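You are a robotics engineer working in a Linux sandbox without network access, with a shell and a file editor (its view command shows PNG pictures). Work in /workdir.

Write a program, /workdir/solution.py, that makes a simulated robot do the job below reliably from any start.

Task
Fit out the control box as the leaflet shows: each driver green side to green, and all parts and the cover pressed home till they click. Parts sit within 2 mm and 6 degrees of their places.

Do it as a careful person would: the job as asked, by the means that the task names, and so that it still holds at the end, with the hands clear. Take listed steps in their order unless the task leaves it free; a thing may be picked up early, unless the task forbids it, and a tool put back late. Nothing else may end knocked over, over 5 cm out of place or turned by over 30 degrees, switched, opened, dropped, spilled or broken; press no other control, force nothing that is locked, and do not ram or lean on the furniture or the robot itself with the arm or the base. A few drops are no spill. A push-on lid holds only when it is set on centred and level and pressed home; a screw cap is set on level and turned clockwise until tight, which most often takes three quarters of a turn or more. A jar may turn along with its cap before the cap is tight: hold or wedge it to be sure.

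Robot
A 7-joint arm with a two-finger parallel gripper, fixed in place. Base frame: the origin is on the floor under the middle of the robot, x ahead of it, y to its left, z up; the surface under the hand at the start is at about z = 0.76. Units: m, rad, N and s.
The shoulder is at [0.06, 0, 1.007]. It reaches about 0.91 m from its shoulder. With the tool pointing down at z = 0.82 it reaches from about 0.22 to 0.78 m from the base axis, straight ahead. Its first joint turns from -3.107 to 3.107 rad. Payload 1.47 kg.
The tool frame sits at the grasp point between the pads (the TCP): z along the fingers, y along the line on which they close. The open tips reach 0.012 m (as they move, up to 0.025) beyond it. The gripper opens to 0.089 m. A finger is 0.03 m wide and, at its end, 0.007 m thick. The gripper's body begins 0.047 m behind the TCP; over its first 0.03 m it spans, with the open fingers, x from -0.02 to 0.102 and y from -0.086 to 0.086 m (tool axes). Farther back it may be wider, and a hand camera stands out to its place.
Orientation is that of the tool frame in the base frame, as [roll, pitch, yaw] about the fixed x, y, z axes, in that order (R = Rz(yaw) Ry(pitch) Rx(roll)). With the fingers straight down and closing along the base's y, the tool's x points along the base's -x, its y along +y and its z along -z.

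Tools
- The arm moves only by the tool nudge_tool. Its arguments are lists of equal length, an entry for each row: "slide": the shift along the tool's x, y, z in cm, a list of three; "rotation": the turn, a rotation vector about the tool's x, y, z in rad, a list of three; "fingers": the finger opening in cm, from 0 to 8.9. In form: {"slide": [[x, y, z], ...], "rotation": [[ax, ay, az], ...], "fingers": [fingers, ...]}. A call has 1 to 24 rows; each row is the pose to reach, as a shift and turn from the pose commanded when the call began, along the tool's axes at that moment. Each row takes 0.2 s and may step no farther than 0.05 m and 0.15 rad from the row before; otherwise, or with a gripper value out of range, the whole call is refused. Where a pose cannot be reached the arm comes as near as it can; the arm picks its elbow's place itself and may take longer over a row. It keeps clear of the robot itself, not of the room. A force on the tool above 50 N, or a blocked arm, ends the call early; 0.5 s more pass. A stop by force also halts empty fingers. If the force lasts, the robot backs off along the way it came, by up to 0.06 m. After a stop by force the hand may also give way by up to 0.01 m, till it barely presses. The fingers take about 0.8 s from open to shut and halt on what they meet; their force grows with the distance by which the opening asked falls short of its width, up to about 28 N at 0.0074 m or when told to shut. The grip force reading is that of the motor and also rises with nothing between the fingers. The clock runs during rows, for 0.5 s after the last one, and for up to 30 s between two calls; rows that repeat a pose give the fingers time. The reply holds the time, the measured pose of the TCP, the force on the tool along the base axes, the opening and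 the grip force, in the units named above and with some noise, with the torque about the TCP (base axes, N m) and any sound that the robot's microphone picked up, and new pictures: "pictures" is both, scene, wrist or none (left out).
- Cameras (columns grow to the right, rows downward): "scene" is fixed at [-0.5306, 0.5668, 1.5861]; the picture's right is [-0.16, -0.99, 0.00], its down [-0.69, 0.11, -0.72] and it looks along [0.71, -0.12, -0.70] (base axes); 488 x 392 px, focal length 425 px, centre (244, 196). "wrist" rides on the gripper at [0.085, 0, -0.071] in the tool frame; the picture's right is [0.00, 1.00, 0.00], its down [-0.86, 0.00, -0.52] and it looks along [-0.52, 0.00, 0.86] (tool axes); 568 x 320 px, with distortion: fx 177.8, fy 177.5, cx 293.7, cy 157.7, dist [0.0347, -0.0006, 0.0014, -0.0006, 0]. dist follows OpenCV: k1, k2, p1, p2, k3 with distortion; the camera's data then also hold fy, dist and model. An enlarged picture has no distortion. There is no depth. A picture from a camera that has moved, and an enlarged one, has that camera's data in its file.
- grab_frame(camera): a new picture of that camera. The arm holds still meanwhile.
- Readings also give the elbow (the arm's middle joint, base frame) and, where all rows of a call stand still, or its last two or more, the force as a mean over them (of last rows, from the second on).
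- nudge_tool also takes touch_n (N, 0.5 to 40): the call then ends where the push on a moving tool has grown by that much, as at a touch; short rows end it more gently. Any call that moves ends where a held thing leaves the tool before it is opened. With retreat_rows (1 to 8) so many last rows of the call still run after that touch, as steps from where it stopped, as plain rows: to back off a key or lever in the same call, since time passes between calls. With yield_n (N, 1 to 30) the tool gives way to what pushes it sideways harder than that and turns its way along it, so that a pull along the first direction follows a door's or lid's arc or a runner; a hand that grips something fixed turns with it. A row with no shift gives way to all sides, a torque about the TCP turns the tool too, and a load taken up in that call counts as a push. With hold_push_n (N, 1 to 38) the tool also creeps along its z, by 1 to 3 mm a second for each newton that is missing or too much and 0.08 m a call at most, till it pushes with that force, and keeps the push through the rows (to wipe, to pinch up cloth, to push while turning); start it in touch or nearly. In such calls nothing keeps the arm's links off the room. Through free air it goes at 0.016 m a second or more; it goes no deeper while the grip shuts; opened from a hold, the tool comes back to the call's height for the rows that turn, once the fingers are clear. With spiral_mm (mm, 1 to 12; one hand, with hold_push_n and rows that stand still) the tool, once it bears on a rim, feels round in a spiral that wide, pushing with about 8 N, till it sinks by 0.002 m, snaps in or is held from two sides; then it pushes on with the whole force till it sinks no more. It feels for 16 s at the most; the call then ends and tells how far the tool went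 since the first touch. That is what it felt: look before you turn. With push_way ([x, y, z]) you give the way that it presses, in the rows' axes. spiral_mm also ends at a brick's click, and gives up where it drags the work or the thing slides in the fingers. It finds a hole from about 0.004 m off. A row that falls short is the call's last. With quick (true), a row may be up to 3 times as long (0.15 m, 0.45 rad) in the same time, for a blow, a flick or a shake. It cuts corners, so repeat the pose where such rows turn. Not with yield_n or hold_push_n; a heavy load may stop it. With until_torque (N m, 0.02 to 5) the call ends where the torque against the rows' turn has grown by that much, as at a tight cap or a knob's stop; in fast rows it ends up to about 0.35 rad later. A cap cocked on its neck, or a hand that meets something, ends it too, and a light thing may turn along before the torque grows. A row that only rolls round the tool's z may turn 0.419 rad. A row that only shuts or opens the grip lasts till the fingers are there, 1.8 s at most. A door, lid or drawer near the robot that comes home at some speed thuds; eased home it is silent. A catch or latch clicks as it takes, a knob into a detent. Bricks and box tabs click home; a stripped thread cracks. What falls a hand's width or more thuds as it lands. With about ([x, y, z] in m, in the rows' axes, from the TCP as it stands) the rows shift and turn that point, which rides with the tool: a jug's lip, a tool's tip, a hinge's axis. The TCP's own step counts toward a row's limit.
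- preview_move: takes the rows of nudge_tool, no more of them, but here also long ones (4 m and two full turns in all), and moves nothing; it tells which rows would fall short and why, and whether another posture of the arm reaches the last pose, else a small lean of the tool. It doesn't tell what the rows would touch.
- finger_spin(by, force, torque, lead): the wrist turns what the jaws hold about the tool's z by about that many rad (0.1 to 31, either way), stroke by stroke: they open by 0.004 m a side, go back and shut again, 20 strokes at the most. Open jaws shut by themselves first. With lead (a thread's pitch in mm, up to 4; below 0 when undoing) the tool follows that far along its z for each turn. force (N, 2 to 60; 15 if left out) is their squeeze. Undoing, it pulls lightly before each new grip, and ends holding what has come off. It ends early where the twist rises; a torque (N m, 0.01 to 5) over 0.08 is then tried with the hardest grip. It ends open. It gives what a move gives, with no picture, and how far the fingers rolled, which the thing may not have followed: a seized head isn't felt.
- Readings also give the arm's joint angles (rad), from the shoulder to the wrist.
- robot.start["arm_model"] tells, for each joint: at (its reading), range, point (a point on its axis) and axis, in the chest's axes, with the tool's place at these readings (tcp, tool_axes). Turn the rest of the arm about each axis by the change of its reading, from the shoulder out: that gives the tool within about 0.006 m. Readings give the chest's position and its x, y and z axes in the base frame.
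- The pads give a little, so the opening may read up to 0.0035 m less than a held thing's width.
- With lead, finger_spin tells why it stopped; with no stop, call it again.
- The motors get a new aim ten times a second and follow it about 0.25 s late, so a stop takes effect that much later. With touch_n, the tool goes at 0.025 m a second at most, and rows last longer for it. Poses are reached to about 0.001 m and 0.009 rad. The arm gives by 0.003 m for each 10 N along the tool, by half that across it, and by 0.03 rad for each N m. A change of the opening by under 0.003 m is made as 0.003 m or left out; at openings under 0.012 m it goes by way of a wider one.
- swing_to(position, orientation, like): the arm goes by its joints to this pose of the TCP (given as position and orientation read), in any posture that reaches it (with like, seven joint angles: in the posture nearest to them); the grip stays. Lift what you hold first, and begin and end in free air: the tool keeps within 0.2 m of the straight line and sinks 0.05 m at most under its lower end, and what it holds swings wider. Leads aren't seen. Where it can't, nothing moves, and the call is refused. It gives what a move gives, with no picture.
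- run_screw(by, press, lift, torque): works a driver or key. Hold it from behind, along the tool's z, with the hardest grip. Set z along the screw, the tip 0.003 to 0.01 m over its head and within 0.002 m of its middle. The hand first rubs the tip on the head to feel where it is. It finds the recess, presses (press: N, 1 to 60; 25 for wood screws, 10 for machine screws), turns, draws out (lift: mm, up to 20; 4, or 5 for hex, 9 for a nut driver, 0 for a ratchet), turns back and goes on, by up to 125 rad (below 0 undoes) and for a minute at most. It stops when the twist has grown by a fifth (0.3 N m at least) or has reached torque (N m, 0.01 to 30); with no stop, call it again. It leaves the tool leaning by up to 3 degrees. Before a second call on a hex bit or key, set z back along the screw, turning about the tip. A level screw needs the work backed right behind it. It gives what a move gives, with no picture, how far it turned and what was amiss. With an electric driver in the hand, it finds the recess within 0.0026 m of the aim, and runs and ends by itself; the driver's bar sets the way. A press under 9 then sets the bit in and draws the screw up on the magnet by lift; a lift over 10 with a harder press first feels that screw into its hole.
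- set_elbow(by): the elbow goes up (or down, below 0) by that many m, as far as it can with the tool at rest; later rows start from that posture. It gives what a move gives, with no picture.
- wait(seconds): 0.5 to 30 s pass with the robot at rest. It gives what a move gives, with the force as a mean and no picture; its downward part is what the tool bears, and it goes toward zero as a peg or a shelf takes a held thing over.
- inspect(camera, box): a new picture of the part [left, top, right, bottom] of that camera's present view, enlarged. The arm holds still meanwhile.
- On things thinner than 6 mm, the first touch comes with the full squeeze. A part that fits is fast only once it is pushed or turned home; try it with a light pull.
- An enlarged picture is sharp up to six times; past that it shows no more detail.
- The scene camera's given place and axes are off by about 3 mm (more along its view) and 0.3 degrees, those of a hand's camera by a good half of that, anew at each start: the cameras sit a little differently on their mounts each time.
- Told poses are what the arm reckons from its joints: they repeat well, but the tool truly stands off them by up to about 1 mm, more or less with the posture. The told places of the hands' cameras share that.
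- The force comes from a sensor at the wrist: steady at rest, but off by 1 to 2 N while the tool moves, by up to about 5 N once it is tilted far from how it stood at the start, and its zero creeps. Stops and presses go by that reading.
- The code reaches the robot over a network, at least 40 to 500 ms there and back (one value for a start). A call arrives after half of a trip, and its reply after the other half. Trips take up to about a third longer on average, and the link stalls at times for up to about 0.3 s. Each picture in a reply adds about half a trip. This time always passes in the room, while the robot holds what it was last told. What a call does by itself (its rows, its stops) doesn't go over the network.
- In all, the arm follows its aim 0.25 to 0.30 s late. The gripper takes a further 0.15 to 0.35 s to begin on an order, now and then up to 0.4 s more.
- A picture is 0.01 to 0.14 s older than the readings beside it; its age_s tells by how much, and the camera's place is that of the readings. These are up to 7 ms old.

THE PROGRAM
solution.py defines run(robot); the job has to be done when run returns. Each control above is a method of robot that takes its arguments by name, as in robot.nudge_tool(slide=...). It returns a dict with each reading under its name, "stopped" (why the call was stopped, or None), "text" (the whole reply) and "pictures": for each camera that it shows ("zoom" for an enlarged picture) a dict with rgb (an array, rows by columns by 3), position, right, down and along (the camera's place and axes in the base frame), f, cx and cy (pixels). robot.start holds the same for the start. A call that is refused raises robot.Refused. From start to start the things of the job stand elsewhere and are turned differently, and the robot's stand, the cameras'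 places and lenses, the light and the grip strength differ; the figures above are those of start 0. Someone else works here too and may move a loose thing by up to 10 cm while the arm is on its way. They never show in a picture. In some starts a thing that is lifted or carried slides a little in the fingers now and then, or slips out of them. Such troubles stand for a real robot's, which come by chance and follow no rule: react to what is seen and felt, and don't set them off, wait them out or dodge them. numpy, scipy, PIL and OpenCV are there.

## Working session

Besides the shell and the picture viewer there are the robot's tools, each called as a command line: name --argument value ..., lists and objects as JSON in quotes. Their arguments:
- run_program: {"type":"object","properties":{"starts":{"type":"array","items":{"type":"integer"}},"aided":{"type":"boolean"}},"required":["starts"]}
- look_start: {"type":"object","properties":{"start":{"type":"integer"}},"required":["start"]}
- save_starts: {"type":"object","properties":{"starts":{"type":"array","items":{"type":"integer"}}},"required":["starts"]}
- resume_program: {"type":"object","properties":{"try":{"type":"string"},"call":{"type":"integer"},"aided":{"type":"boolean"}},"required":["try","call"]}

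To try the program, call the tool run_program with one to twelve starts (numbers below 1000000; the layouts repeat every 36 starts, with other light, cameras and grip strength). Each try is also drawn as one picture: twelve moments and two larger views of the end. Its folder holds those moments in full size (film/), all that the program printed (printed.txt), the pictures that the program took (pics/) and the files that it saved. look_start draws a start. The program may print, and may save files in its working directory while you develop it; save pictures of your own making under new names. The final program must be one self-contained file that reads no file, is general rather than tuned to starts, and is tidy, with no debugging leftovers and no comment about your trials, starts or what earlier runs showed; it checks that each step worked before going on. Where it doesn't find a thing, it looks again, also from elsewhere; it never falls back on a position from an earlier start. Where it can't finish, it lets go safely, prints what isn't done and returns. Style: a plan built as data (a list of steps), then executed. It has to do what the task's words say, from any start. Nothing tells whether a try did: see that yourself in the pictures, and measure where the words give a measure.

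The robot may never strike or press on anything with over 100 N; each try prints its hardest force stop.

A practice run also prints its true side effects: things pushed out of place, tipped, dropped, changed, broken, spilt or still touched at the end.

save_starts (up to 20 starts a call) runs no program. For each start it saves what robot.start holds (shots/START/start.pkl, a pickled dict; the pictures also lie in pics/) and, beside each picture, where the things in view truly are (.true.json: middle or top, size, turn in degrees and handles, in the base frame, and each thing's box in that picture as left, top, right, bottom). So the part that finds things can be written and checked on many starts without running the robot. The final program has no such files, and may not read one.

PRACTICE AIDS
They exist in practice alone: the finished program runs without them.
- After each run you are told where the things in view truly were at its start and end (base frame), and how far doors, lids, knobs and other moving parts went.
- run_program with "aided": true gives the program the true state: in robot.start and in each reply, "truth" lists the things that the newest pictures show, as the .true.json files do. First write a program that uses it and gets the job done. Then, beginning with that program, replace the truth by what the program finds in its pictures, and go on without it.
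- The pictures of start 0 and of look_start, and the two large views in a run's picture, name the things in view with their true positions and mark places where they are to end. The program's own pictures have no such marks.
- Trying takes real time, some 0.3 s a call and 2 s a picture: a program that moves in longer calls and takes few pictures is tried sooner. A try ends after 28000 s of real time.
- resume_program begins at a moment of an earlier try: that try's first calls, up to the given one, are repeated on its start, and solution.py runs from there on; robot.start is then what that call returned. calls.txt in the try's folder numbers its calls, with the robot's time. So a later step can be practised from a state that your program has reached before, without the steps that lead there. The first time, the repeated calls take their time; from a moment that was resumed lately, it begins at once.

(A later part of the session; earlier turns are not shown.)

run_program --starts '[2,3,10]' --aided true

```text
start 2: the program ran to its end; ended at 128 s after 80 calls; force stops 0; side effects: none; picture: runs/025_start2/film.png
truly, at the start (base frame, m): control box middle [0.611, 0.025, 0.774], turned 75.0 degrees; motor driver middle [0.477, 0.246, 0.767], turned -27.0 degrees; motor driver middle [0.659, 0.267, 0.767], turned -96.0 degrees; motor driver middle [0.69, 0.193, 0.767], turned -14.0 degrees; extruder driver middle [0.509, 0.32, 0.767], turned 17.0 degrees; ten-amp fuse middle [0.529, 0.136, 0.762], turned -22.0 degrees; twenty-amp fuse middle [0.592, 0.213, 0.767], turned 71.0 degrees; bed relay middle [0.477, 0.068, 0.768], turned -152.0 degrees; fan cover middle [0.567, -0.178, 0.789], turned 102.0 degrees
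truly, at the end (base frame, m): control box middle [0.611, 0.025, 0.774], turned 75.0 degrees; motor driver middle [0.489, 0.246, 0.767], turned -37.0 degrees; motor driver middle [0.659, 0.267, 0.767], turned -96.0 degrees; motor driver middle [0.69, 0.193, 0.767], turned -14.0 degrees; extruder driver middle [0.509, 0.32, 0.767], turned 17.0 degrees; ten-amp fuse middle [0.529, 0.136, 0.762], turned -22.0 degrees; twenty-amp fuse middle [0.59, 0.24, 0.767], turned 90.0 degrees; bed relay middle [0.506, 0.072, 0.768], turned -164.0 degrees; fan cover middle [0.567, -0.178, 0.789], turned 102.0 degrees; flux brush middle [0.715, 0.04, 0.769], turned -90.0 degrees; antistatic holder middle [0.592, 0.24, 0.766], turned -90.0 degrees; lithium cell middle [0.748, 0.119, 0.769], turned -85.0 degrees; test cradle clamp middle [0.8, 0.007, 0.847], turned to 105.0 degrees (shut 0.0, open 105.0); sensor board middle [0.735, -0.21, 0.764], turned -85.0 degrees; test cradle middle [0.805, -0.06, 0.776], turned -90.0 degrees; lithium cell middle [0.811, 0.109, 0.769], turned -85.0 degrees
truly, parts that move: test cradle clamp turns from 0 (shut) to 105 (open) degrees: 105 at the start, 105 to 105 on the way, 105 at the end; soldering station power switch turns from -12 (shut) to 12 (open) degrees: -12 at the start, -12 to -12 on the way, -12 at the end; soldering station heat dial turns from 0 (shut) to 180 (open) degrees: 0 at the start, 0 to 0 on the way, 0 at the end

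start 3: the program ran to its end; ended at 145 s after 83 calls; force stops 0; side effects: none; picture: runs/025_start3/film.png
truly, at the start (base frame, m): control box middle [0.672, 0.05, 0.774], turned 178.0 degrees; motor driver middle [0.557, 0.244, 0.767], turned -48.0 degrees; motor driver middle [0.691, 0.317, 0.771], turned 35.0 degrees; motor driver middle [0.736, 0.246, 0.767], turned -122.0 degrees; extruder driver middle [0.771, -0.071, 0.767], turned 107.0 degrees; ten-amp fuse middle [0.688, 0.28, 0.767], turned 48.0 degrees; twenty-amp fuse middle [0.52, -0.004, 0.762], turned 128.0 degrees; bed relay middle [0.558, 0.099, 0.768], turned -37.0 degrees; fan cover middle [0.613, -0.121, 0.789], turned -163.0 degrees; antistatic holder middle [0.643, 0.236, 0.766], turned -86.0 degrees; flux brush middle [0.765, 0.04, 0.769], turned -90.0 degrees; lithium cell middle [0.798, 0.119, 0.769], turned -85.0 degrees; test cradle clamp middle [0.85, 0.007, 0.847], turned to 105.0 degrees (shut 0.0, open 105.0); driver board middle [0.805, 0.24, 0.764], turned -82.0 degrees
truly, at the end (base frame, m): control box middle [0.672, 0.05, 0.774], turned 178.0 degrees; motor driver middle [0.557, 0.244, 0.767], turned -48.0 degrees; motor driver middle [0.736, 0.246, 0.767], turned -122.0 degrees; extruder driver middle [0.767, -0.056, 0.767], turned 104.0 degrees; ten-amp fuse middle [0.702, 0.279, 0.762], turned 24.0 degrees; twenty-amp fuse middle [0.52, -0.004, 0.762], turned 128.0 degrees; bed relay middle [0.562, 0.085, 0.768], turned -37.0 degrees; fan cover middle [0.647, -0.208, 0.789], turned -162.0 degrees; antistatic holder middle [0.643, 0.236, 0.766], turned -86.0 degrees; flux brush middle [0.765, 0.04, 0.769], turned -90.0 degrees;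 lithium cell middle [0.798, 0.119, 0.769], turned -85.0 degrees; driver board middle [0.805, 0.24, 0.764], turned -82.0 degrees; test cradle clamp middle [0.85, 0.007, 0.847], turned to 105.0 degrees (shut 0.0, open 105.0); lithium cell middle [0.861, 0.109, 0.769], turned -85.0 degrees; test cradle middle [0.855, -0.06, 0.776], turned -90.0 degrees; plywood tag middle [0.895, 0.23, 0.762], turned -96.0 degrees
truly, parts that move: test cradle clamp turns from 0 (shut) to 105 (open) degrees: 105 at the start, 105 to 105 on the way, 105 at the end; soldering station heat dial turns from 0 (shut) to 180 (open) degrees: 0 at the start, 0 to 0 on the way, 0 at the end

start 10: the program ran to its end; ended at 133 s after 80 calls; force stops 0; side effects: none; picture: runs/025_start10/film.png
truly, at the start (base frame, m): control box middle [0.75, -0.023, 0.774], turned -101.0 degrees; motor driver middle [0.629, 0.015, 0.767], turned -77.0 degrees; motor driver middle [0.65, 0.242, 0.767], turned -141.0 degrees; motor driver middle [0.654, 0.104, 0.767], turned -26.0 degrees; extruder driver middle [0.735, 0.087, 0.772], turned 29.0 degrees; twenty-amp fuse middle [0.643, -0.098, 0.762], turned 135.0 degrees; bed relay middle [0.843, 0.103, 0.768], turned -149.0 degrees; fan cover middle [0.716, -0.225, 0.789], turned -107.0 degrees
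truly, at the end (base frame, m): control box middle [0.75, -0.023, 0.774], turned -101.0 degrees; motor driver middle [0.629, 0.015, 0.767], turned -77.0 degrees; motor driver middle [0.65, 0.242, 0.767], turned -141.0 degrees; motor driver middle [0.654, 0.104, 0.767], turned -26.0 degrees; extruder driver middle [0.734, 0.097, 0.772], turned 10.0 degrees; ten-amp fuse middle [0.826, -0.102, 0.762], turned -107.0 degrees; twenty-amp fuse middle [0.643, -0.098, 0.762], turned 135.0 degrees; bed relay middle [0.842, 0.115, 0.768], turned -162.0 degrees; fan cover middle [0.716, -0.225, 0.789], turned -107.0 degrees; flux brush middle [0.865, -0.01, 0.769], turned -90.0 degrees; antistatic holder middle [0.755, 0.17, 0.766], turned -91.0 degrees; lithium cell middle [0.898, 0.069, 0.769], turned -85.0 degrees; test cradle clamp middle [0.95, -0.043, 0.847], turned to 105.0 degrees (shut 0.0, open 105.0); lithium cell middle [0.961, 0.059, 0.769], turned -85.0 degrees; driver board middle [0.905, 0.19, 0.764], turned -82.0 degrees; test cradle middle [0.955, -0.11, 0.776], turned -90.0 degrees
truly, parts that move: test cradle clamp turns from 0 (shut) to 105 (open) degrees: 105 at the start, 105 to 105 on the way, 105 at the end
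```

```bash
cd /workdir; cat runs/025_start*/log.txt | grep -v "survey\|END\|look the" | cut -c1-170
```

```text
stage [654. 180. 760.] head -0.75 edge [592.   0. 760.] cover [ 718. -225.  760.] box [749. -22. 760.] mount [-0.5  2.1 -1. ]
  examine [ 872. -124.  768.] 0.65 [ 872. -131.  762.] tilt 86 head 73 err 1.7,-1 pic 0
      follow {'touch_n': 3.0} False corner [ 883.8 -140.7  760.5] [-0.25 -0.02  0.08]
      follow {'touch_n': 4} False corner [ 833.9 -111.7  760.7] [-0.15 -0.08  0.11]
   SHOVE [ 872. -131.  762.] -> [ 824. -104.  762.] z [ 0.59 -0.34 -0.73]
  examine [ 825. -101.  762.] 0.93 [ 824. -105.  762.] tilt 86 head 73 err 1.4,-1 pic 1
   grasp 12.9 tip [832. -89. 771.] z [ 0.41  0.55 -0.73] cam 0.9 open 32/22 cov 0.19 strain 1.3 risk 0.0 1.0
  examine [740.  85. 773.] 0.34 [729.  84. 773.] tilt 102 head 31 err 1.6,0 pic 2
   grasp 2.5 tip [727.  83. 766.] z [ 0.  0. -1.] cam 0.5 open 30/20 cov 0.86 strain 0.0 risk 1.2 0.0
      follow {'touch_n': 3.0} False corner [715.5  63.1 774.8] [0.06 0.21 0.44]
      follow {'touch_n': 4} False corner [715.3  80.1 774.6] [0.23 0.24 0.33]
   SHOVE [729.  84. 773.] -> [729.  99. 773.] z [ 0.  0. -1.]
  examine [734. 102. 772.] 0.45 [728.  97. 774.] tilt 102 head 10 err 1.1,0 pic 3
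   grasp 4.2 tip [730.  97. 773.] z [ 0.  0. -1.] cam 0.2 open 30/20 cov 0.48 strain 0.0 risk 1.1 0.0
  examine [844. 104. 768.] 0.53 [834.  98. 768.] tilt 90 head 30 err 0.9,0 pic 4
   grasp 4.4 tip [848. 106. 768.] z [ 0.38  0.22 -0.9 ] cam 0.5 open 32/22 cov 0.57 strain 0.0 risk 0.1 0.0
      follow {'touch_n': 3.0} False corner [828.8  69.7 761.6] [-0.34 -0.1   0.29]
      follow {'touch_n': 4} False corner [824.   86.4 761.7] [-0.27  0.08  0.38]
   SHOVE [834.  98. 768.] -> [830. 112. 768.] z [ 0.37  0.1  -0.92]
  examine [838. 117. 768.] 0.57 [832. 112. 767.] tilt 90 head 18 err 0.8,-0 pic 5
   grasp 4.5 tip [848. 117. 768.] z [ 0.41  0.14 -0.9 ] cam 0.3 open 32/22 cov 0.55 strain 0.0 risk 0.0 0.0
stage [ 506. -400.  760.] head 0.30 edge [444.   0. 760.] cover [ 569. -179.  760.] box [610.  25. 760.] mount [ 0.3  1.9 -1. ]
  examine [592. 209. 773.] 0.62 [593. 216. 767.] tilt 86 head -109 err 0.7,-1 pic 0
   grasp 4.8 tip [586. 203. 766.] z [ 0.  0. -1.] cam 0.9 open 32/22 cov 0.62 strain 0.0 risk 0.0 0.0
      follow {'touch_n': 3.0} False corner [593.1 168.  766.2] [-0.22  0.09  0.34]
      follow {'touch_n': 4} False corner [592.6 200.7 766.1] [-0.15  0.15  0.24]
   SHOVE [593. 216. 767.] -> [593. 246. 767.] z [-0.  0. -1.]
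  examine [592. 242. 767.] 0.58 [589. 243. 767.] tilt 86 head -90 err 0.7,-1 pic 1
   grasp 12.1 tip [593. 226. 774.] z [ 0.19 -0.53 -0.83] cam 1.9 open 32/22 cov 0.21 strain 0.1 risk 0.0 1.0
  examine [478. 242. 768.] 0.45 [472. 248. 768.] tilt 102 head -27 err 0.8,0 pic 2
   grasp 0.7 tip [474. 247. 761.] z [ 0.  0. -1.] cam -0.5 open 30/20 cov 0.89 strain 0.1 risk 0.0 0.0
      follow {'touch_n': 3.0} False corner [428.5 246.3 761.7] [-0.01  0.53 -0.06]
      follow {'touch_n': 4} False corner [446.7 246.2 760.9] [-0.04  0.49 -0.2 ]
   SHOVE [472. 248. 768.] -> [487. 248. 768.] z [-0. -0. -1.]
  examine [492. 245. 767.] 0.44 [484. 248. 769.] tilt 102 head -37 err 1.2,0 pic 3
   grasp 0.4 tip [486. 247. 761.] z [ 0.  0. -1.] cam -0.6 open 30/20 cov 0.94 strain 0.1 risk 0.0 0.0
  examine [478.  68. 768.] 0.39 [468.  63. 768.] tilt 90 head 28 err 0.4,0 pic 4
   grasp 0.7 tip [479.  69. 761.] z [ 0.  0. -1.] cam 0.5 open 32/22 cov 0.89 strain 0.0 risk 0.0 0.0
      follow {'touch_n': 3.0} False corner [430.3  52.9 761. ] [0.02 0.31 0.01]
      follow {'touch_n': 4} False corner [461.6  61.9 760.8] [-0.26  0.18 -0.08]
   SHOVE [468.  63. 768.] -> [497.  72. 768.] z [ 0. -0. -1.]
  examine [506.  76. 768.] 0.50 [496.  69. 767.] tilt 90 head 15 err 0.7,0 pic 5
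   grasp 1.0 tip [508.  72. 761.] z [ 0.  0. -1.] cam 0.3 open 32/22 cov 0.83 strain 0.0 risk 0.0 0.0
stage [ 554. -420.  760.] head 0.30 edge [492.   0. 760.] cover [ 613. -122.  760.] box [671.  50. 760.] mount [ 0.5 -0.8  2.2]
  examine [686. 276. 773.] 0.46 [690. 283. 767.] tilt 86 head -131 err 0.5,-1 pic 0
   grasp 12.0 tip [691. 284. 776.] z [ 0.45  0.51 -0.73] cam 0.8 open 29/19 cov 0.22 strain 0.0 risk 1.8 1.0
      follow {'touch_n': 3.0} False corner [660.6 275.  765.9] [-0.32 -0.11 -0.33]
      follow {'touch_n': 4} False corner [692.6 274.2 765.9] [-0.32  0.18  0.19]
   SHOVE [690. 283. 767.] -> [720. 282. 767.] z [-0.    0.39 -0.92]
  examine [717. 280. 767.] 0.54 [705. 281. 762.] tilt 86 head -156 err 0.7,-1 pic 1
   grasp 6.6 tip [707. 279. 763.] z [ 0.15  0.01 -0.99] cam 0.1 open 32/22 cov 0.40 strain 0.0 risk 0.0 2.0
     MOVED fan cover [ 613. -121.  789.] -> [ 647. -208.  789.] call 45
  examine [770. -66. 768.] 0.38 [772. -76. 768.] tilt 102 head 107 err 0.5,0 pic 2
   grasp 0.8 tip [771. -74. 761.] z [ 0.  0. -1.] cam -1.3 open 30/20 cov 0.88 strain 2.3 risk 0.0 6.0
      follow {'touch_n': 3.0} False corner [ 768.7 -103.7  761.1] [-0.29  0.14  0.2 ]
      follow {'touch_n': 4} False corner [764.8 -86.8 761.2] [-0.3  -0.03 -0.11]
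   SHOVE [772. -76. 768.] -> [769. -62. 768.] z [ 0.38  0.1  -0.92]
  examine [767. -57. 767.] 0.58 [768. -61. 768.] tilt 102 head 104 err 0.6,0 pic 3
   grasp 4.4 tip [768. -58. 763.] z [ 0.08 -0.12 -0.99] cam 2.2 open 36/26 cov 0.67 strain 0.4 risk 0.2 4.0
  examine [556. 100. 768.] 0.38 [566.  94. 768.] tilt 90 head 143 err 0.8,0 pic 4
   grasp 1.5 tip [556. 101. 761.] z [ 0.  0. -1.] cam -0.6 open 32/22 cov 0.86 strain 0.1 risk 0.6 0.0
      follow {'touch_n': 3.0} True corner [541.2 130.4 767.4] [-0.5 -0.2  0.6]
      follow {'touch_n': 4} False corner [545.3 112.8 767.9] [-0.14  0.22  0.12]
   SHOVE [566.  94. 768.] -> [570.  79. 768.] z [-0. -0. -1.]
  examine [562.  84. 768.] 0.53 [570.  79. 768.] tilt 90 head 143 err 0.5,-0 pic 5
   grasp 1.5 tip [560.  87. 761.] z [ 0.  0. -1.] cam -0.6 open 32/22 cov 0.86 strain 0.1 risk 0.6 0.0
```

```bash
cd /workdir && wc -l src/*.py dev/*.py && ls runs | tail -20
```

```text
   171 src/a_geom.py
    67 src/b_shapes.py
   382 src/c_vision.py
   197 src/d_arm.py
   236 src/e_room.py
   411 src/f_hand.py
   201 src/g_job.py
    39 src/z_main.py
   163 dev/d_arm_old.py
   169 dev/dbg.py
    21 dev/e1.py
    24 dev/e10.py
    16 dev/e11.py
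    22 dev/e2.py
    35 dev/e3.py
    39 dev/e4.py
    33 dev/e5.py
    14 dev/e6.py
    34 dev/e7.py
     9 dev/e8.py
    10 dev/e9.py
     8 dev/ed.py
    33 dev/f1.py
   119 dev/fit0.py
     1 dev/full.py
    25 dev/k1.py
    29 dev/kin.py
    15 dev/lib.py
    41 dev/lib0.py
    12 dev/mont.py
     8 dev/pics.py
     7 dev/show.py
    22 dev/t1.py
     7 dev/t10.py
    22 dev/t2.py
    21 dev/t3.py
    25 dev/t4.py
     9 dev/t5.py
     3 dev/t6.py
    18 dev/t7.py
     7 dev/t8.py
     7 dev/t9.py
    14 dev/truth.py
  2746 total
017_start3
018_start2
019_start1
019_start2
019_start3
020_start1
020_start10
021_start1
021_start3
022_start0
022_start10
022_start2
022_start4
023_start10
023_start2
024_start2
024_start3
025_start10
025_start2
025_start3
```

```bash
cd /workdir && cat src/a_geom.py src/b_shapes.py
```

```text
"""Fit out the control box: four drivers, two fuses, the relay and the cover.

The parts lie on their sides. Each one is carried to a clear spot at the bench's
front edge, gripped there from the side, turned upright, lined up over its socket
with the wrist camera and pressed home. Lengths are in mm, angles in rad, and a
pose is a 4 x 4 matrix in the base frame.
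"""
import re
from collections import namedtuple
from functools import lru_cache
from itertools import product

import cv2
import numpy as np
from numpy.lib.stride_tricks import sliding_window_view
from scipy.spatial import ConvexHull
from scipy.spatial.transform import Rotation

BENCH = 760.0
X, Y, Z = np.eye(3)


class Trouble(Exception):
    """A step did not go as planned and may be tried again."""


# ---------------------------------------------------------------- geometry

def unit(v):
    return v / np.maximum(np.linalg.norm(v, axis=-1, keepdims=True), 1e-12)


def shift(v):
    pose = np.eye(4)
    pose[:3, 3] = v
    return pose


def turn(v):
    pose = np.eye(4)
    pose[:3, :3] = cv2.Rodrigues(np.asarray(v, float))[0]
    return pose


def turn_about(point, v):
    return shift(point) @ turn(v) @ shift(-point)


def turn_onto(a, b):
    """The shortest turn that takes one direction onto another, as a vector."""
    return unit(np.cross(a, b)) * np.arccos(np.clip(a @ b, -1, 1))


def inverse(pose):
    return np.linalg.inv(pose)


def carry(pose, points):
    return np.asarray(points) @ pose[:3, :3].T + pose[:3, 3]


def turn_vector(pose):
    return Rotation.from_matrix(pose[:3, :3]).as_rotvec()


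def heading(v):
    return np.arctan2(v[1], v[0])


def level(angle):
    return np.array([np.cos(angle), np.sin(angle), 0.0])


def wrap(angle, period=2 * np.pi):
    return (angle + period / 2) % period - period / 2


def axes_of(pose):
    return shift(-pose[:3, 3]) @ pose


def lattice(*axes):
    return np.stack(np.meshgrid(*axes, indexing="ij"), -1).reshape(-1, len(axes))


def sheet(xs, ys, z):
    return lattice(xs, ys, [z]).reshape(len(xs), len(ys), 3)


def gap(a, b):
    """The level distance between two points."""
    return np.linalg.norm((a - b)[:2])


class Shape:
    """A rigid thing made of blocks (x0, x1, y0, y1, z0, z1, colour)."""

    def __init__(self, blocks, step=1.2):
        self.blocks = blocks
        bounds = np.array([b[:6] for b in blocks], float).reshape(-1, 3, 2)
        self.lo, self.hi = bounds.min(2), bounds.max(2)
        self.colours = sorted({b[6] for b in blocks})
        self.colour = np.array([self.colours.index(b[6]) for b in blocks])
        self.middle = (self.lo.min(0) + self.hi.max(0)) / 2
        self.radius = np.linalg.norm(self.hi.max(0) - self.middle)
        self.corners = np.concatenate([lattice(*b) for b in bounds])
        sides = ConvexHull(self.corners).equations
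        weight = np.average((self.lo + self.hi) / 2, 0, (self.hi - self.lo).prod(1))
        feet = weight - (sides @ [*weight, 1])[:, None] * sides[:, :3]
        self.rests = -sides[(feet @ sides[:, :3].T + sides[:, 3]).max(1) < 1e-6, :3]
        points, axes = [], []
        for lo, hi in zip(self.lo, self.hi):
            for axis in range(3):
                count = min(int((hi - lo)[axis] / step), 24)
                spans = [(lo[k], hi[k]) for k in range(3)]
                spans[axis] = np.linspace(lo[axis], hi[axis], count + 2)[1:-1]
                points.append(lattice(*spans))
                axes += [axis] * (4 * count)
        self.edge_points, self.edge_ways = np.concatenate(points), np.eye(3)[axes]

    def cast(self, origin, rays):
        """Each ray's first hit: distance in ray lengths, block (-1: none) and face axis."""
        slope = (1 / np.where(np.abs(rays) < 1e-9, 1e-9, rays)).astype(np.float32)
        enter, leave = [], np.inf
        for k in range(3):
            a = slope[:, k, None] * (self.lo[:, k] - origin[k]).astype(np.float32)
            b = slope[:, k, None] * (self.hi[:, k] - origin[k]).astype(np.float32)
            enter.append(np.minimum(a, b))
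            leave = np.minimum(leave, np.maximum(a, b))
        hit = np.maximum(np.maximum(enter[0], enter[1]), enter[2])
        hit[(hit > leave) | (hit < 0)] = np.inf
        rows, block = np.arange(len(rays)), hit.argmin(1)
        face = np.argmax([e[rows, block] for e in enter], 0)
        hit = hit[rows, block]
        return hit, np.where(np.isfinite(hit), block, -1), face

    def lowest(self, pose):
        return carry(pose, self.corners)[:, 2].min()

    def settled(self, pose, floor=BENCH):
        """The nearest pose in which the shape rests on a level floor."""
        ups = self.rests @ pose[:3, :3].T
        pose = turn_about(carry(pose, self.middle), turn_onto(ups[ups[:, 2].argmax()], Z)) @ pose
        return shift(Z * (floor - self.lowest(pose))) @ pose

    def height(self, points):
        """The height of the shape's top at the points (in the shape's frame); 0 beside it."""
        over = ((points[:, None, :2] > self.lo[:, :2]) & (points[:, None, :2] < self.hi[:, :2])).all(2)
        return (over * self.hi[:, 2]).max(1)

    def cheeks(self, axis):
        """Points on the two outermost faces across an axis, which a grip along it bears on."""
        sides = []
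        for bounds, end in ((self.lo, self.lo[:, axis].min()), (self.hi, self.hi[:, axis].max())):
            outer = np.abs(bounds[:, axis] - end) < 0.5
            lo, hi = self.lo[outer].min(0), self.hi[outer].max(0)
            lo[axis] = hi[axis] = end
            sides.append(np.unique(lattice(*np.linspace(lo, hi, 13)[1::2].T), axis=0))
        return np.array(sides)

    def distance(self, points):
        """How far the points (in the shape's frame) are from the shape."""
        gaps = np.maximum(np.maximum(self.lo - points[:, None], points[:, None] - self.hi), 0)
        return np.sqrt((gaps ** 2).sum(2).min(1))


def surface(things, points):
    """The height of the bench, or of whichever of the (shape, pose) pairs stands there."""
    tops = [pose[2, 3] + shape.height(carry(inverse(pose), points)) for shape, pose in things]
    return np.max([np.where(top > pose[2, 3], top, 0) for top, (_, pose) in zip(tops, things)]
                  + [np.full(len(points), BENCH)], 0)
# ---------------------------------------------------------------- the things
# A part's origin is the middle of the face that sits on its socket; its pins point along -z.

PIN = 5.5


def driver_shape(colour):
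    blocks = [(-7.6, 7.6, -10.15, 10.15, 2.5, 4.1, colour), (-5, 5, -3, 9, 4.1, 7.1, colour)]
    blocks += [(-5, 5, y, y + 1, 7.1, 17.1, colour) for y in np.linspace(-3, 8, 5)]
    for side, strip in ((-1, "green"), (1, "black")):
        blocks += [(side * 5.1, side * 7.6, -10.15, 10.15, *z, strip) for z in ((0, 2.5), (4.1, 4.9))]
        blocks += [(side * 6.03, side * 6.67, y - 0.32, y + 0.32, -PIN, 0, "brass")
                   for y in 2.54 * (np.arange(8) - 3.5)]
    return Shape(blocks, 1.4)


def fuse_shape(colour):
    return Shape([(-1.8, 1.8, -9.25, 9.25, 0, 10.5, colour), (-2.5, 2.5, -9.55, 9.55, 10.5, 12.3, colour)]
                 + [(-0.32, 0.32, side * 2.1, side * 7.25, -PIN, 0, "brass") for side in (-1, 1)], 0.8)


def relay_shape():
    return Shape([(-7.6, 7.6, -11.2, 11.2, 0, 24.9, "blue")]
                 + [(x * 4.1, x * 4.9, y * 3.2, y * 8.1, -PIN, 0, "brass") for x in (-1, 1) for y in (-1, 1)], 0.9)


def box_shape():
    blocks = [(-70, 70, -52.5, 52.5, 0, 14, "black"), (-64.8, 64.8, -47.3, 47.3, 14, 18.3, "board")]
    for side in (-1, 1):
        blocks += [(side * 64.8, side * 66.9, -49.4, 49.4, 14, 19, "black"),
                   (-64.8, 64.8, side * 47.3, side * 49.4, 14, 19, "black")]
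    for x in (-45, -15, 15, 45):
        blocks += [(x - 10.05, x, 12.45, 37.55, 18.3, 27, "green"), (x, x + 10.05, 12.45, 37.55, 18.3, 27, "black")]
    for x, half_x, half_y in ((-45, 3.8, 10.65), (-17, 3.8, 10.65), (16, 8.3, 11.4)):
        blocks.append((x - half_x, x + half_x, -21 - half_y, -21 + half_y, 18.3, 27, "white"))
    return Shape(blocks, 2.5)


def tray_shape():
    nests = [(x, 27.5, 10, 12.6) for x in (-68, -22.7, 22.7, 68)]
    nests += [(-54, -27.5, 8.3, 11.4), (0, -27.5, 3.8, 10.7), (54, -27.5, 3.8, 10.7)]
    return Shape([(-87.5, 87.5, -49.5, 49.5, 0, 5, "pink")]
                 + [(x - a, x + a, y - b, y + b, 5, 12, "pink") for x, y, a, b in nests], 3)


BOX, TRAY = box_shape(), tray_shape()
COVER = Shape([(-70, 70, -52.5, 52.5, 0, 43, "smoke"), (-19.8, 19.8, -19.8, 19.8, 43, 57, "black")], 2.5)
COVER_SEAT = shift(16 * Z)

# bite: how far above the seat the fingers' corner goes in a grip from the side.
Part = namedtuple("Part", "name shape colour seat keyed bite")


def driver(name, shape, colour, x):
    return Part(name, shape, colour, shift([x, 25, 27]), True, 5.0)


MOTOR_DRIVER = driver_shape("purple")
PARTS = [
    driver("X driver", MOTOR_DRIVER, "purple", -45),
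    driver("Y driver", MOTOR_DRIVER, "purple", -15),
    driver("Z driver", MOTOR_DRIVER, "purple", 15),
    driver("extruder driver", driver_shape("orange"), "orange", 45),
    Part("10 A fuse", fuse_shape("red"), "red", shift([-45, -21, 27]), False, 6.0),
    Part("20 A fuse", fuse_shape("yellow"), "yellow", shift([-17, -21, 27]), False, 6.0),
    Part("bed relay", relay_shape(), "blue", shift([16, -21, 27]), False, 10.0),
]
```

```bash
cd /workdir && cat src/c_vision.py
```

```text
# ---------------------------------------------------------------- pictures

# Each colour: middle and half width of its hue (degrees), then ranges of saturation and brightness.
COLOURS = {
    "purple": (274, 22, 0.33, 2, 0.1, 2),
    "red": (357, 11, 0.55, 2, 0.25, 2),
    "yellow": (51, 10, 0.5, 2, 0.5, 2),
    "blue": (219, 16, 0.45, 2, 0.15, 2),
    "green": (120, 34, 0.42, 2, 0.2, 2),
    "board": (150, 24, 0.4, 2, 0.06, 0.5),
    "black": (0, 200, -1, 0.5, -1, 0.36),
    "dark": (0, 200, -1, 2, -1, 0.17),
    "white": (0, 200, -1, 0.27, 0.45, 2),
    "smoke": (24, 30, 0.1, 0.58, 0.2, 0.62),
    "tan": (25, 9, 0.53, 0.9, 0.35, 2),
    "pink": (332, 26, 0.12, 0.5, 0.35, 2),
}
# Colours close to the bench's: ranges of hue and richness, counted from the wood nearby.
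NEAR_WOOD = {"wood": (-9, 8, -0.18, 0.13), "orange": (-13, 9, 0.13, 2), "brass": (8, 38, -0.4, 0.15)}


def within(value, low, high, blur):
    return np.clip(np.minimum(value - low, high - value) / (2 * blur) + 0.5, 0, 1)


def camera_pose(picture):
    pose = shift(1000 * np.array(picture["position"]))
    pose[:3, :3] = Rotation.from_matrix(np.array([picture[k] for k in ("right", "down", "along")]).T).as_matrix()
    return pose


class View:
    """A picture without distortion, with the camera's pose and the things known to be in its way."""

    def __init__(self, picture, told, mount, others=()):
        self.told, self.pose, self.others = told, told @ mount, others
        self.focal, self.centre = picture["f"], np.array([picture["cx"], picture["cy"]]) - 0.5
        self.rgb = cv2.GaussianBlur(picture["rgb"].astype(np.float32) / 255, (0, 0), 0.7)
        self.tones = np.sqrt(self.rgb)
        hue, self.saturation, self.brightness = cv2.split(cv2.cvtColor(self.rgb, cv2.COLOR_RGB2HSV))
        self.hue = hue - 18 * (self.brightness - 0.7)
        self.maps = {}

    @property
    def eye(self):
        return self.pose[:3, 3]

    def colour(self, name):
        """For each pixel, from 0 to 1, how well it fits a colour."""
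        if name not in self.maps:
            self.maps[name] = self.classify(name)
        return self.maps[name]

    def beyond_wood(self, values, usual):
        """How far the values lie above those of the wood around each pixel."""
        tan = self.colour("tan")
        return values - (cv2.blur(values * tan, (151, 151)) + 0.03 * usual) / (cv2.blur(tan, (151, 151)) + 0.03)

    def classify(self, name):
        if name == "ground":
            return np.maximum(self.colour("wood"), self.colour("pink"))
        if name in NEAR_WOOD:
            hue = self.beyond_wood(self.hue, 25)
            richness = self.beyond_wood(self.saturation + 0.3 * self.brightness, 0.88)
            return (within(hue, *NEAR_WOOD[name][:2], 2.5) * within(richness, *NEAR_WOOD[name][2:], 0.04)
                    * (1 - self.colour("dark")))
        middle, half, *ranges = COLOURS[name]
        fits = (within(wrap(self.hue - middle, 360), -half, half, 3) * within(self.saturation, *ranges[:2], 0.06)
                * within(self.brightness, *ranges[2:], 0.05))
        return np.maximum(fits, self.colour("dark")) if name == "black" else fits

    def evidence(self, name):
        """For each pixel, how much it speaks for (1) or against (-1) a surface of that colour."""
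        if (name,) not in self.maps:
            other = (1 - self.colour("ground")) * (0.45 + 0.7 * self.colour("dark"))
            self.maps[name,] = np.maximum(2 * self.colour(name), other) - 1
        return self.maps[name,]

    def project(self, points):
        seen = (points - self.eye) @ self.pose[:3, :3]
        return seen[..., :2] / np.maximum(seen[..., 2:], 1e-3) * self.focal + self.centre

    def rays(self, pixels):
        slopes = (np.asarray(pixels) - self.centre) / self.focal
        return np.concatenate([slopes, np.ones_like(slopes[..., :1])], -1) @ self.pose[:3, :3].T

    def on_plane(self, pixels, height):
        rays = self.rays(pixels)
        return self.eye + rays * (height - self.eye[2]) / rays[..., 2:]

    def shows(self, points):
        pixels = self.project(points)
        return ((pixels > 2) & (pixels < np.array(self.rgb.shape[1::-1]) - 3)).all(-1)

    def outline(self, shape, pose):
        """A picture that is 1 within a thing's outline, and a little beyond."""
        hull = cv2.convexHull(np.int32(np.clip(self.project(carry(pose, shape.corners)), -9999, 9999)))
        return cv2.polylines(cv2.fillConvexPoly(np.zeros_like(self.hue), hull, 1.0), [hull], True, 1.0, 4)

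    def uncovered(self, name):
        """A colour where it doesn't belong to one of the known things."""
        known = [self.outline(shape, pose) for shape, pose in self.others if name in shape.colours]
        return self.colour(name) * (1 - np.max(known + [np.zeros_like(self.hue)], 0))

    def sample(self, image, points):
        """The image's values where a table of points is seen; 0 outside the picture."""
        pixels = self.project(points).astype(np.float32)
        return cv2.remap(image, pixels[..., 0], pixels[..., 1], cv2.INTER_LINEAR)


# ---------------------------------------------------------------- fitting shapes to pictures

Matches = namedtuple("Matches", "points normals offsets weights")


def depth_of(things, eye, rays):
    """Distance, in ray lengths, to the nearest of some (shape, pose) pairs."""
    hits = [shape.cast(carry(inverse(pose), eye), rays @ pose[:3, :3])[0] for shape, pose in things]
    return np.min(hits + [np.full(len(rays), np.inf)], 0)


def visible_edges(view, shape, pose):
    """Points on the edges in sight: place, direction, normal, and the colours on both sides."""
    eye = carry(inverse(pose), view.eye)
    rays = shape.edge_points - eye
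    normals = np.cross(shape.edge_ways, unit(rays))
    keep = np.flatnonzero(view.shows(carry(pose, shape.edge_points)) & (np.linalg.norm(normals, axis=1) > 0.3))
    keep = keep[shape.cast(eye, rays[keep])[0] > 0.9997]
    rays, normals, ways = rays[keep], unit(normals[keep]), shape.edge_ways[keep]
    colours, faces, clear = [], [], True
    for side in (-0.25, 0.25):
        _, block, face = shape.cast(eye, rays + side * normals)
        colours.append(np.where(block < 0, -1, shape.colour[block]))
        faces.append(face)
        clear &= depth_of(view.others, view.eye, (rays + 3 * side * normals) @ pose[:3, :3].T) > 1
    keep = clear & ((colours[0] != colours[1]) | ((faces[0] != faces[1]) & (colours[0] >= 0)))
    return (carry(pose, eye + rays[keep]), ways[keep] @ pose[:3, :3].T, normals[keep] @ pose[:3, :3].T,
            colours[0][keep], colours[1][keep])


def match_edges(view, shape, pose, reach):
    """How far, across each edge in sight, the best fitting edge of the picture lies."""
    points, ways, normals, before, after = visible_edges(view, shape, pose)
    if not len(points):
        return Matches(points, normals, np.zeros(0), np.zeros(0))
    pixel = np.linalg.norm(points.mean(0) - view.eye) / view.focal
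    step = max(pixel / 2, reach / 14)
    count = max(int(reach / step), 2)
    offsets = np.arange(-count - 5, count + 6) * step
    lines = points[:, None] + offsets[:, None] * normals[:, None]
    tones = sum(view.sample(view.tones, lines + k * pixel * ways[:, None]) for k in (-2, 0, 2)) / 3
    slope = np.linalg.norm(tones[:, 5:-3] - tones[:, 3:-5], axis=2)
    fits = np.array([view.sample(view.colour(name), lines) for name in shape.colours])
    rows = np.arange(len(points))
    one, other = fits[before, rows], fits[after, rows]
    one, other = np.where(before[:, None] < 0, 1 - other, one), np.where(after[:, None] < 0, 1 - one, other)
    agree = (0.3 + np.maximum(one[:, :-10], one[:, 2:-8])) * (0.3 + np.maximum(other[:, 10:], other[:, 8:-2])) / 1.69
    left, middle, right = slope[:, :-2], slope[:, 1:-1], slope[:, 2:]
    quality = ((middle >= left) & (middle >= right)) * middle / (middle + 0.03) * agree
    best = (quality * np.exp(-(offsets[5:-5] / max(reach, 2 * step)) ** 2)).argmax(1)
    left, middle, right = left[rows, best], middle[rows, best], right[rows, best]
    found = offsets[best + 5] + step * np.clip((right - left) / (2 * (2 * middle - left - right) + 1e-6), -1, 1)
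    return Matches(points, normals, found, quality[rows, best] * np.where(before == after, 0.4, 1))


def motion_rows(matches, frame):
    """How each match's offset changes with a small shift and turn along and about a frame's axes."""
    normals = matches.normals @ frame[:3, :3]
    return np.c_[normals, np.cross(carry(inverse(frame), matches.points), normals)]


def robust_step(rows, offsets, weights, scale, slack, drift):
    """The small motion that best explains the offsets, held back by a prior of the given slack."""
    step, prior = np.zeros(rows.shape[1]), 1 / np.asarray(slack, float) ** 2
    for _ in range(5):
        trust = weights / (1 + ((offsets - rows @ step) / scale) ** 2) / (4 * scale) ** 2
        step = np.linalg.solve((rows.T * trust) @ rows + np.diag(prior), (rows.T * trust) @ offsets - prior * drift)
    return step


def moved(pose, step):
    return pose @ shift(step[:3]) @ turn(step[3:])


FREE = (20, 20, 20, 0.5, 0.5, 0.5)
RESTING = (20, 20, 0.5, 1e-4, 1e-4, 0.5)
FLAT = (20, 20, 0.01, 1e-4, 1e-4, 0.5)


def fit(shape, pose, views, reaches, slack=FREE, level=False):
    """The pose near the given one at which the shape's edges lie on those of the pictures.

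    The slack says how freely it may shift and turn, in its own axes or else in the room's.
    """
    drift = np.zeros(6)
    for reach in reaches:
        matches = Matches(*map(np.concatenate, zip(*[match_edges(v, shape, pose, reach) for v in views])))
        frame = shift(carry(pose, shape.middle)) if level else pose @ shift(shape.middle)
        step = robust_step(motion_rows(matches, frame), matches.offsets, matches.weights, reach / 3, slack, drift)
        pose, drift = moved(frame, step) @ inverse(frame) @ pose, drift + step
    return pose


def support(shape, pose, views, reach=0.6):
    """How well, from 0 to 1, the pictures bear out the shape's edges."""
    matches = Matches(*map(np.concatenate, zip(*[match_edges(v, shape, pose, reach) for v in views])))
    return (matches.weights * np.exp(-(matches.offsets / (0.7 * reach)) ** 2)).sum() / (len(matches.weights) + 10)


def facing(eye, point):
    """A frame at a point with its z away from the eye."""
    frame = shift(point)
    along = unit(point - eye)
    across = unit(np.cross(along, X if abs(along[0]) < 0.9 else Y))
    frame[:3, :3] = np.array([across, np.cross(along, across), along]).T
    return frame


def square(count, pitch):
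    steps = (np.arange(count) - (count - 1) / 2) * pitch
    return sheet(steps, steps, 0)


def colour_score(shape, pose, view):
    """The evidence for the shape's colours, summed over its outline, per mm squared."""
    pitch = shape.radius / 16
    points = carry(facing(view.eye, carry(pose, shape.middle)), square(34, pitch))
    rays = (points - view.eye).reshape(-1, 3)
    hit, block, _ = shape.cast(carry(inverse(pose), view.eye), rays @ pose[:3, :3])
    seen = np.flatnonzero(np.isfinite(hit) & view.shows(view.eye + rays))
    values = np.array([view.sample(view.evidence(name), points).ravel() for name in shape.colours])
    return values[shape.colour[block[seen]], seen].sum() * pitch ** 2


@lru_cache(None)
def portraits(shape):
    """Small pictures of a shape's colours from all round, and the frames that they were drawn in."""
    k = np.arange(200) + 0.5
    up = 1 - k / 100
    ways = np.c_[np.sqrt(1 - up ** 2) * np.cos(2.4 * k), np.sqrt(1 - up ** 2) * np.sin(2.4 * k), up]
    frames, pictures = [], []
    for eye in shape.middle + 175 * ways:
        frames.append(facing(eye, shape.middle))
        _, block, _ = shape.cast(eye, carry(frames[-1], square(48, shape.radius / 24)).reshape(-1, 3) - eye)
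        colours = np.where(block < 0, -1, shape.colour[block]).reshape(24, 2, 24, 2)
        pictures.append([(colours == c).mean((1, 3)) for c in range(len(shape.colours))])
    return frames, np.array(pictures, np.float32).reshape(len(frames), -1)


def rough_poses(shape, view, near, count):
    """The unlike poses, near a point, in which the shape's colours fit the picture best."""
    frames, pictures = portraits(shape)
    pitch, slide = shape.radius / 12, 8
    maps = [cv2.GaussianBlur(view.evidence(name), (0, 0), 1.2) for name in shape.colours]
    found = []
    for roll in np.arange(36) * np.pi / 18:
        frame = facing(view.eye, near) @ turn(roll * Z)
        patch = np.array([view.sample(m, carry(frame, square(24 + 2 * slide, pitch))) for m in maps])
        windows = sliding_window_view(patch, (24, 24), (1, 2)).transpose(1, 2, 0, 3, 4)
        scores = pictures @ windows.reshape(-1, pictures.shape[1]).T
        for k in np.argsort(-scores.max(1))[:12]:
            offset = (np.array(divmod(scores[k].argmax(), 2 * slide + 1)) - slide) * pitch
            found.append((scores[k].max(), frame @ shift([*offset, 0]) @ inverse(frames[k])))
    poses = []
    for _, pose in sorted(found, key=lambda f: -f[0]):
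        if len(poses) < count and all(np.trace(pose[:3, :3].T @ p[:3, :3]) < 2.85 for p in poses):
            poses.append(pose)
    return poses


def share_of_colour(shape, pose, view, colour):
    """How much of the colour seen around a shape lies within its outline."""
    points = carry(facing(view.eye, carry(pose, shape.middle)), square(50, shape.radius / 16))
    rays = (points - view.eye).reshape(-1, 3)
    seen = view.sample(view.uncovered(colour), points).ravel()
    return seen[np.isfinite(depth_of([(shape, pose)], view.eye, rays))].sum() / (seen.sum() + 10)


def find_pose(shape, views, near, things, expected=None):
    """How well the pictures show a loose part near a point, among known things, and its pose."""
    def along_sight(pose, view, floor):
        way = unit(carry(pose, shape.middle) - view.eye)
        return shift(way * (floor - shape.lowest(pose)) / way[2]) @ pose

    def rated(pose, slack, bonus):
        pose = fit(shape, pose, views, (2.5, 1.8, 1.2, 0.8), slack, level=True)
        corners = carry(pose, shape.corners)
        sunk = np.clip((surface(things, corners) - corners[:, 2]).max() - 1.5, 0, 5)
        return bonus * support(shape, pose, views) - 0.04 * sunk, pose

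    def tried(pose, view):
        floor = surface(things, carry(pose, [shape.middle]))[0]
        rest = along_sight(shape.settled(pose, shape.lowest(pose)), view, floor)
        return [rated(pose, FREE, 1), rated(rest, RESTING, 1.15)]

    results = [] if expected is None else [rated(expected, RESTING, 1.5)]
    lowest = surface(things, near + square(3, 12).reshape(-1, 3)).min()
    for view in views:
        for pose in rough_poses(shape, view, near, 4):
            poses = [along_sight(pose, view, lowest + rise) for rise in (0, 3, 6, 10, 15, 20, 26)]
            results += tried(max(poses, key=lambda p: sum(colour_score(shape, p, v) for v in views)), view)
    dice = np.random.default_rng(0)
    for k in range(24):
        results.sort(key=lambda result: -result[0])
        pose = results[k % 3][1]
        pose = shift(dice.normal(0, (0.8, 0.8, 2))) @ turn_about(carry(pose, shape.middle), dice.normal(0, 0.1, 3)) @ pose
        results += tried(pose, views[k % 2])
    return max(results, key=lambda result: result[0])


def peaks(scores, spacing, count):
    """The indices of the highest points of a map, each some way from the others."""
    scores, found = scores.copy(), []
    for _ in range(count):
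        i, j = np.unravel_index(scores.argmax(), scores.shape)
        found.append((i, j))
        scores[max(i - spacing, 0):i + spacing + 1, max(j - spacing, 0):j + spacing + 1] = -np.inf
    return found


def standing_poses(shape, view, grid, count):
    """The likeliest poses of a big thing on the bench, within a grid of points 4 mm apart."""
    raised = grid + Z * 0.75 * shape.hi[:, 2].max()
    maps = [view.sample(view.evidence(name), raised) for name in shape.colours]
    maps.append(0.5 * view.sample(view.colour("ground") - 0.5, grid))
    margin, eye = int(shape.radius / 4) + 2, 3000 * Z
    maps = [np.pad(m, margin) for m in maps]
    yaws, scores = np.arange(72) * np.pi / 36, []
    for yaw in yaws:
        points = carry(turn(-yaw * Z), square(2 * margin + 1, 4))
        block = shape.cast(eye, points.reshape(-1, 3) - eye)[1].reshape(points.shape[:2])
        colours = np.where(block < 0, len(shape.colours), shape.colour[block])
        colours[np.linalg.norm(points, axis=2) > 4 * margin] = -1
        scores.append(sum(cv2.matchTemplate(m, np.float32(colours == k), cv2.TM_CCORR) for k, m in enumerate(maps)))
    scores, grid_yaw = np.array(scores), heading(grid[1, 0] - grid[0, 0])
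    return [shift(grid[i, j]) @ turn(Z * (grid_yaw + yaws[scores[:, i, j].argmax()]))
            for i, j in peaks(scores.max(0), 15, count)]


def spots(view, colour, grid):
    """Part-sized patches of a colour within a grid of points 2 mm apart, as (score, place) pairs."""
    seen = view.sample(view.uncovered(colour), grid)
    _, patch, sizes, _ = cv2.connectedComponentsWithStats(cv2.dilate(np.uint8(seen > 0.5), np.ones((2, 2))))
    seen[(patch > 0) & (sizes[patch, 2:4].max(2) > 22)] *= 0.2
    radii = 2 * np.linalg.norm(square(29, 1), axis=2)
    ring = within(radii, 19, 27, 1)
    scores = (cv2.filter2D(seen, -1, 4 * within(radii, -9, 13, 4))
              * (0.15 + cv2.filter2D(view.sample(view.colour("ground"), grid), -1, ring / ring.sum()) ** 2))
    return [(scores[p], grid[p]) for p in peaks(scores, 9, 6) if scores[p] > 8]


def front_edge(view):
    """A frame on the bench's front edge, x pointing into the bench, and the edge's contrast."""
    chroma = view.saturation * within(view.hue, 10, 40, 3)
    lines = sheet(np.arange(250, 760, 4), np.arange(-450, 451, 10), BENCH)
    found = []
    for angle in np.radians(np.arange(-80, 81)):
        points = carry(turn(angle * Z), lines)
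        values, seen = view.sample(chroma, points), view.shows(points)
        step = ((values[3:] - values[:-3]) * (seen[3:] & seen[:-3])).mean(1)
        found.append((step.max(), angle, 256 + 4 * step.argmax()))
    contrast, angle, distance = max(found)
    return turn(angle * Z) @ shift([distance, 0, BENCH]), contrast


def calibrate(shape, pose, views):
    """The error of the camera's mount, found together with the pose of a thing on the bench."""
    mount, drift = np.eye(4), np.zeros(12)
    slack = FLAT + (2, 2, 3, 0.004, 0.004, 0.004)
    for reach in (5, 4, 3, 2, 1.5, 1, 0.8, 0.6):
        rows, offsets, weights = [], [], []
        for view in views:
            view.pose = view.told @ mount
            matches = match_edges(view, shape, pose, reach)
            rows.append(np.c_[motion_rows(matches, pose), -motion_rows(matches, view.pose)])
            offsets.append(matches.offsets)
            weights.append(matches.weights / 4)
        step = robust_step(*map(np.concatenate, (rows, offsets, weights)), reach / 3, slack, drift)
        pose, mount, drift = moved(pose, step[:6]), moved(mount, step[6:]), drift + step
    return pose, mount
```

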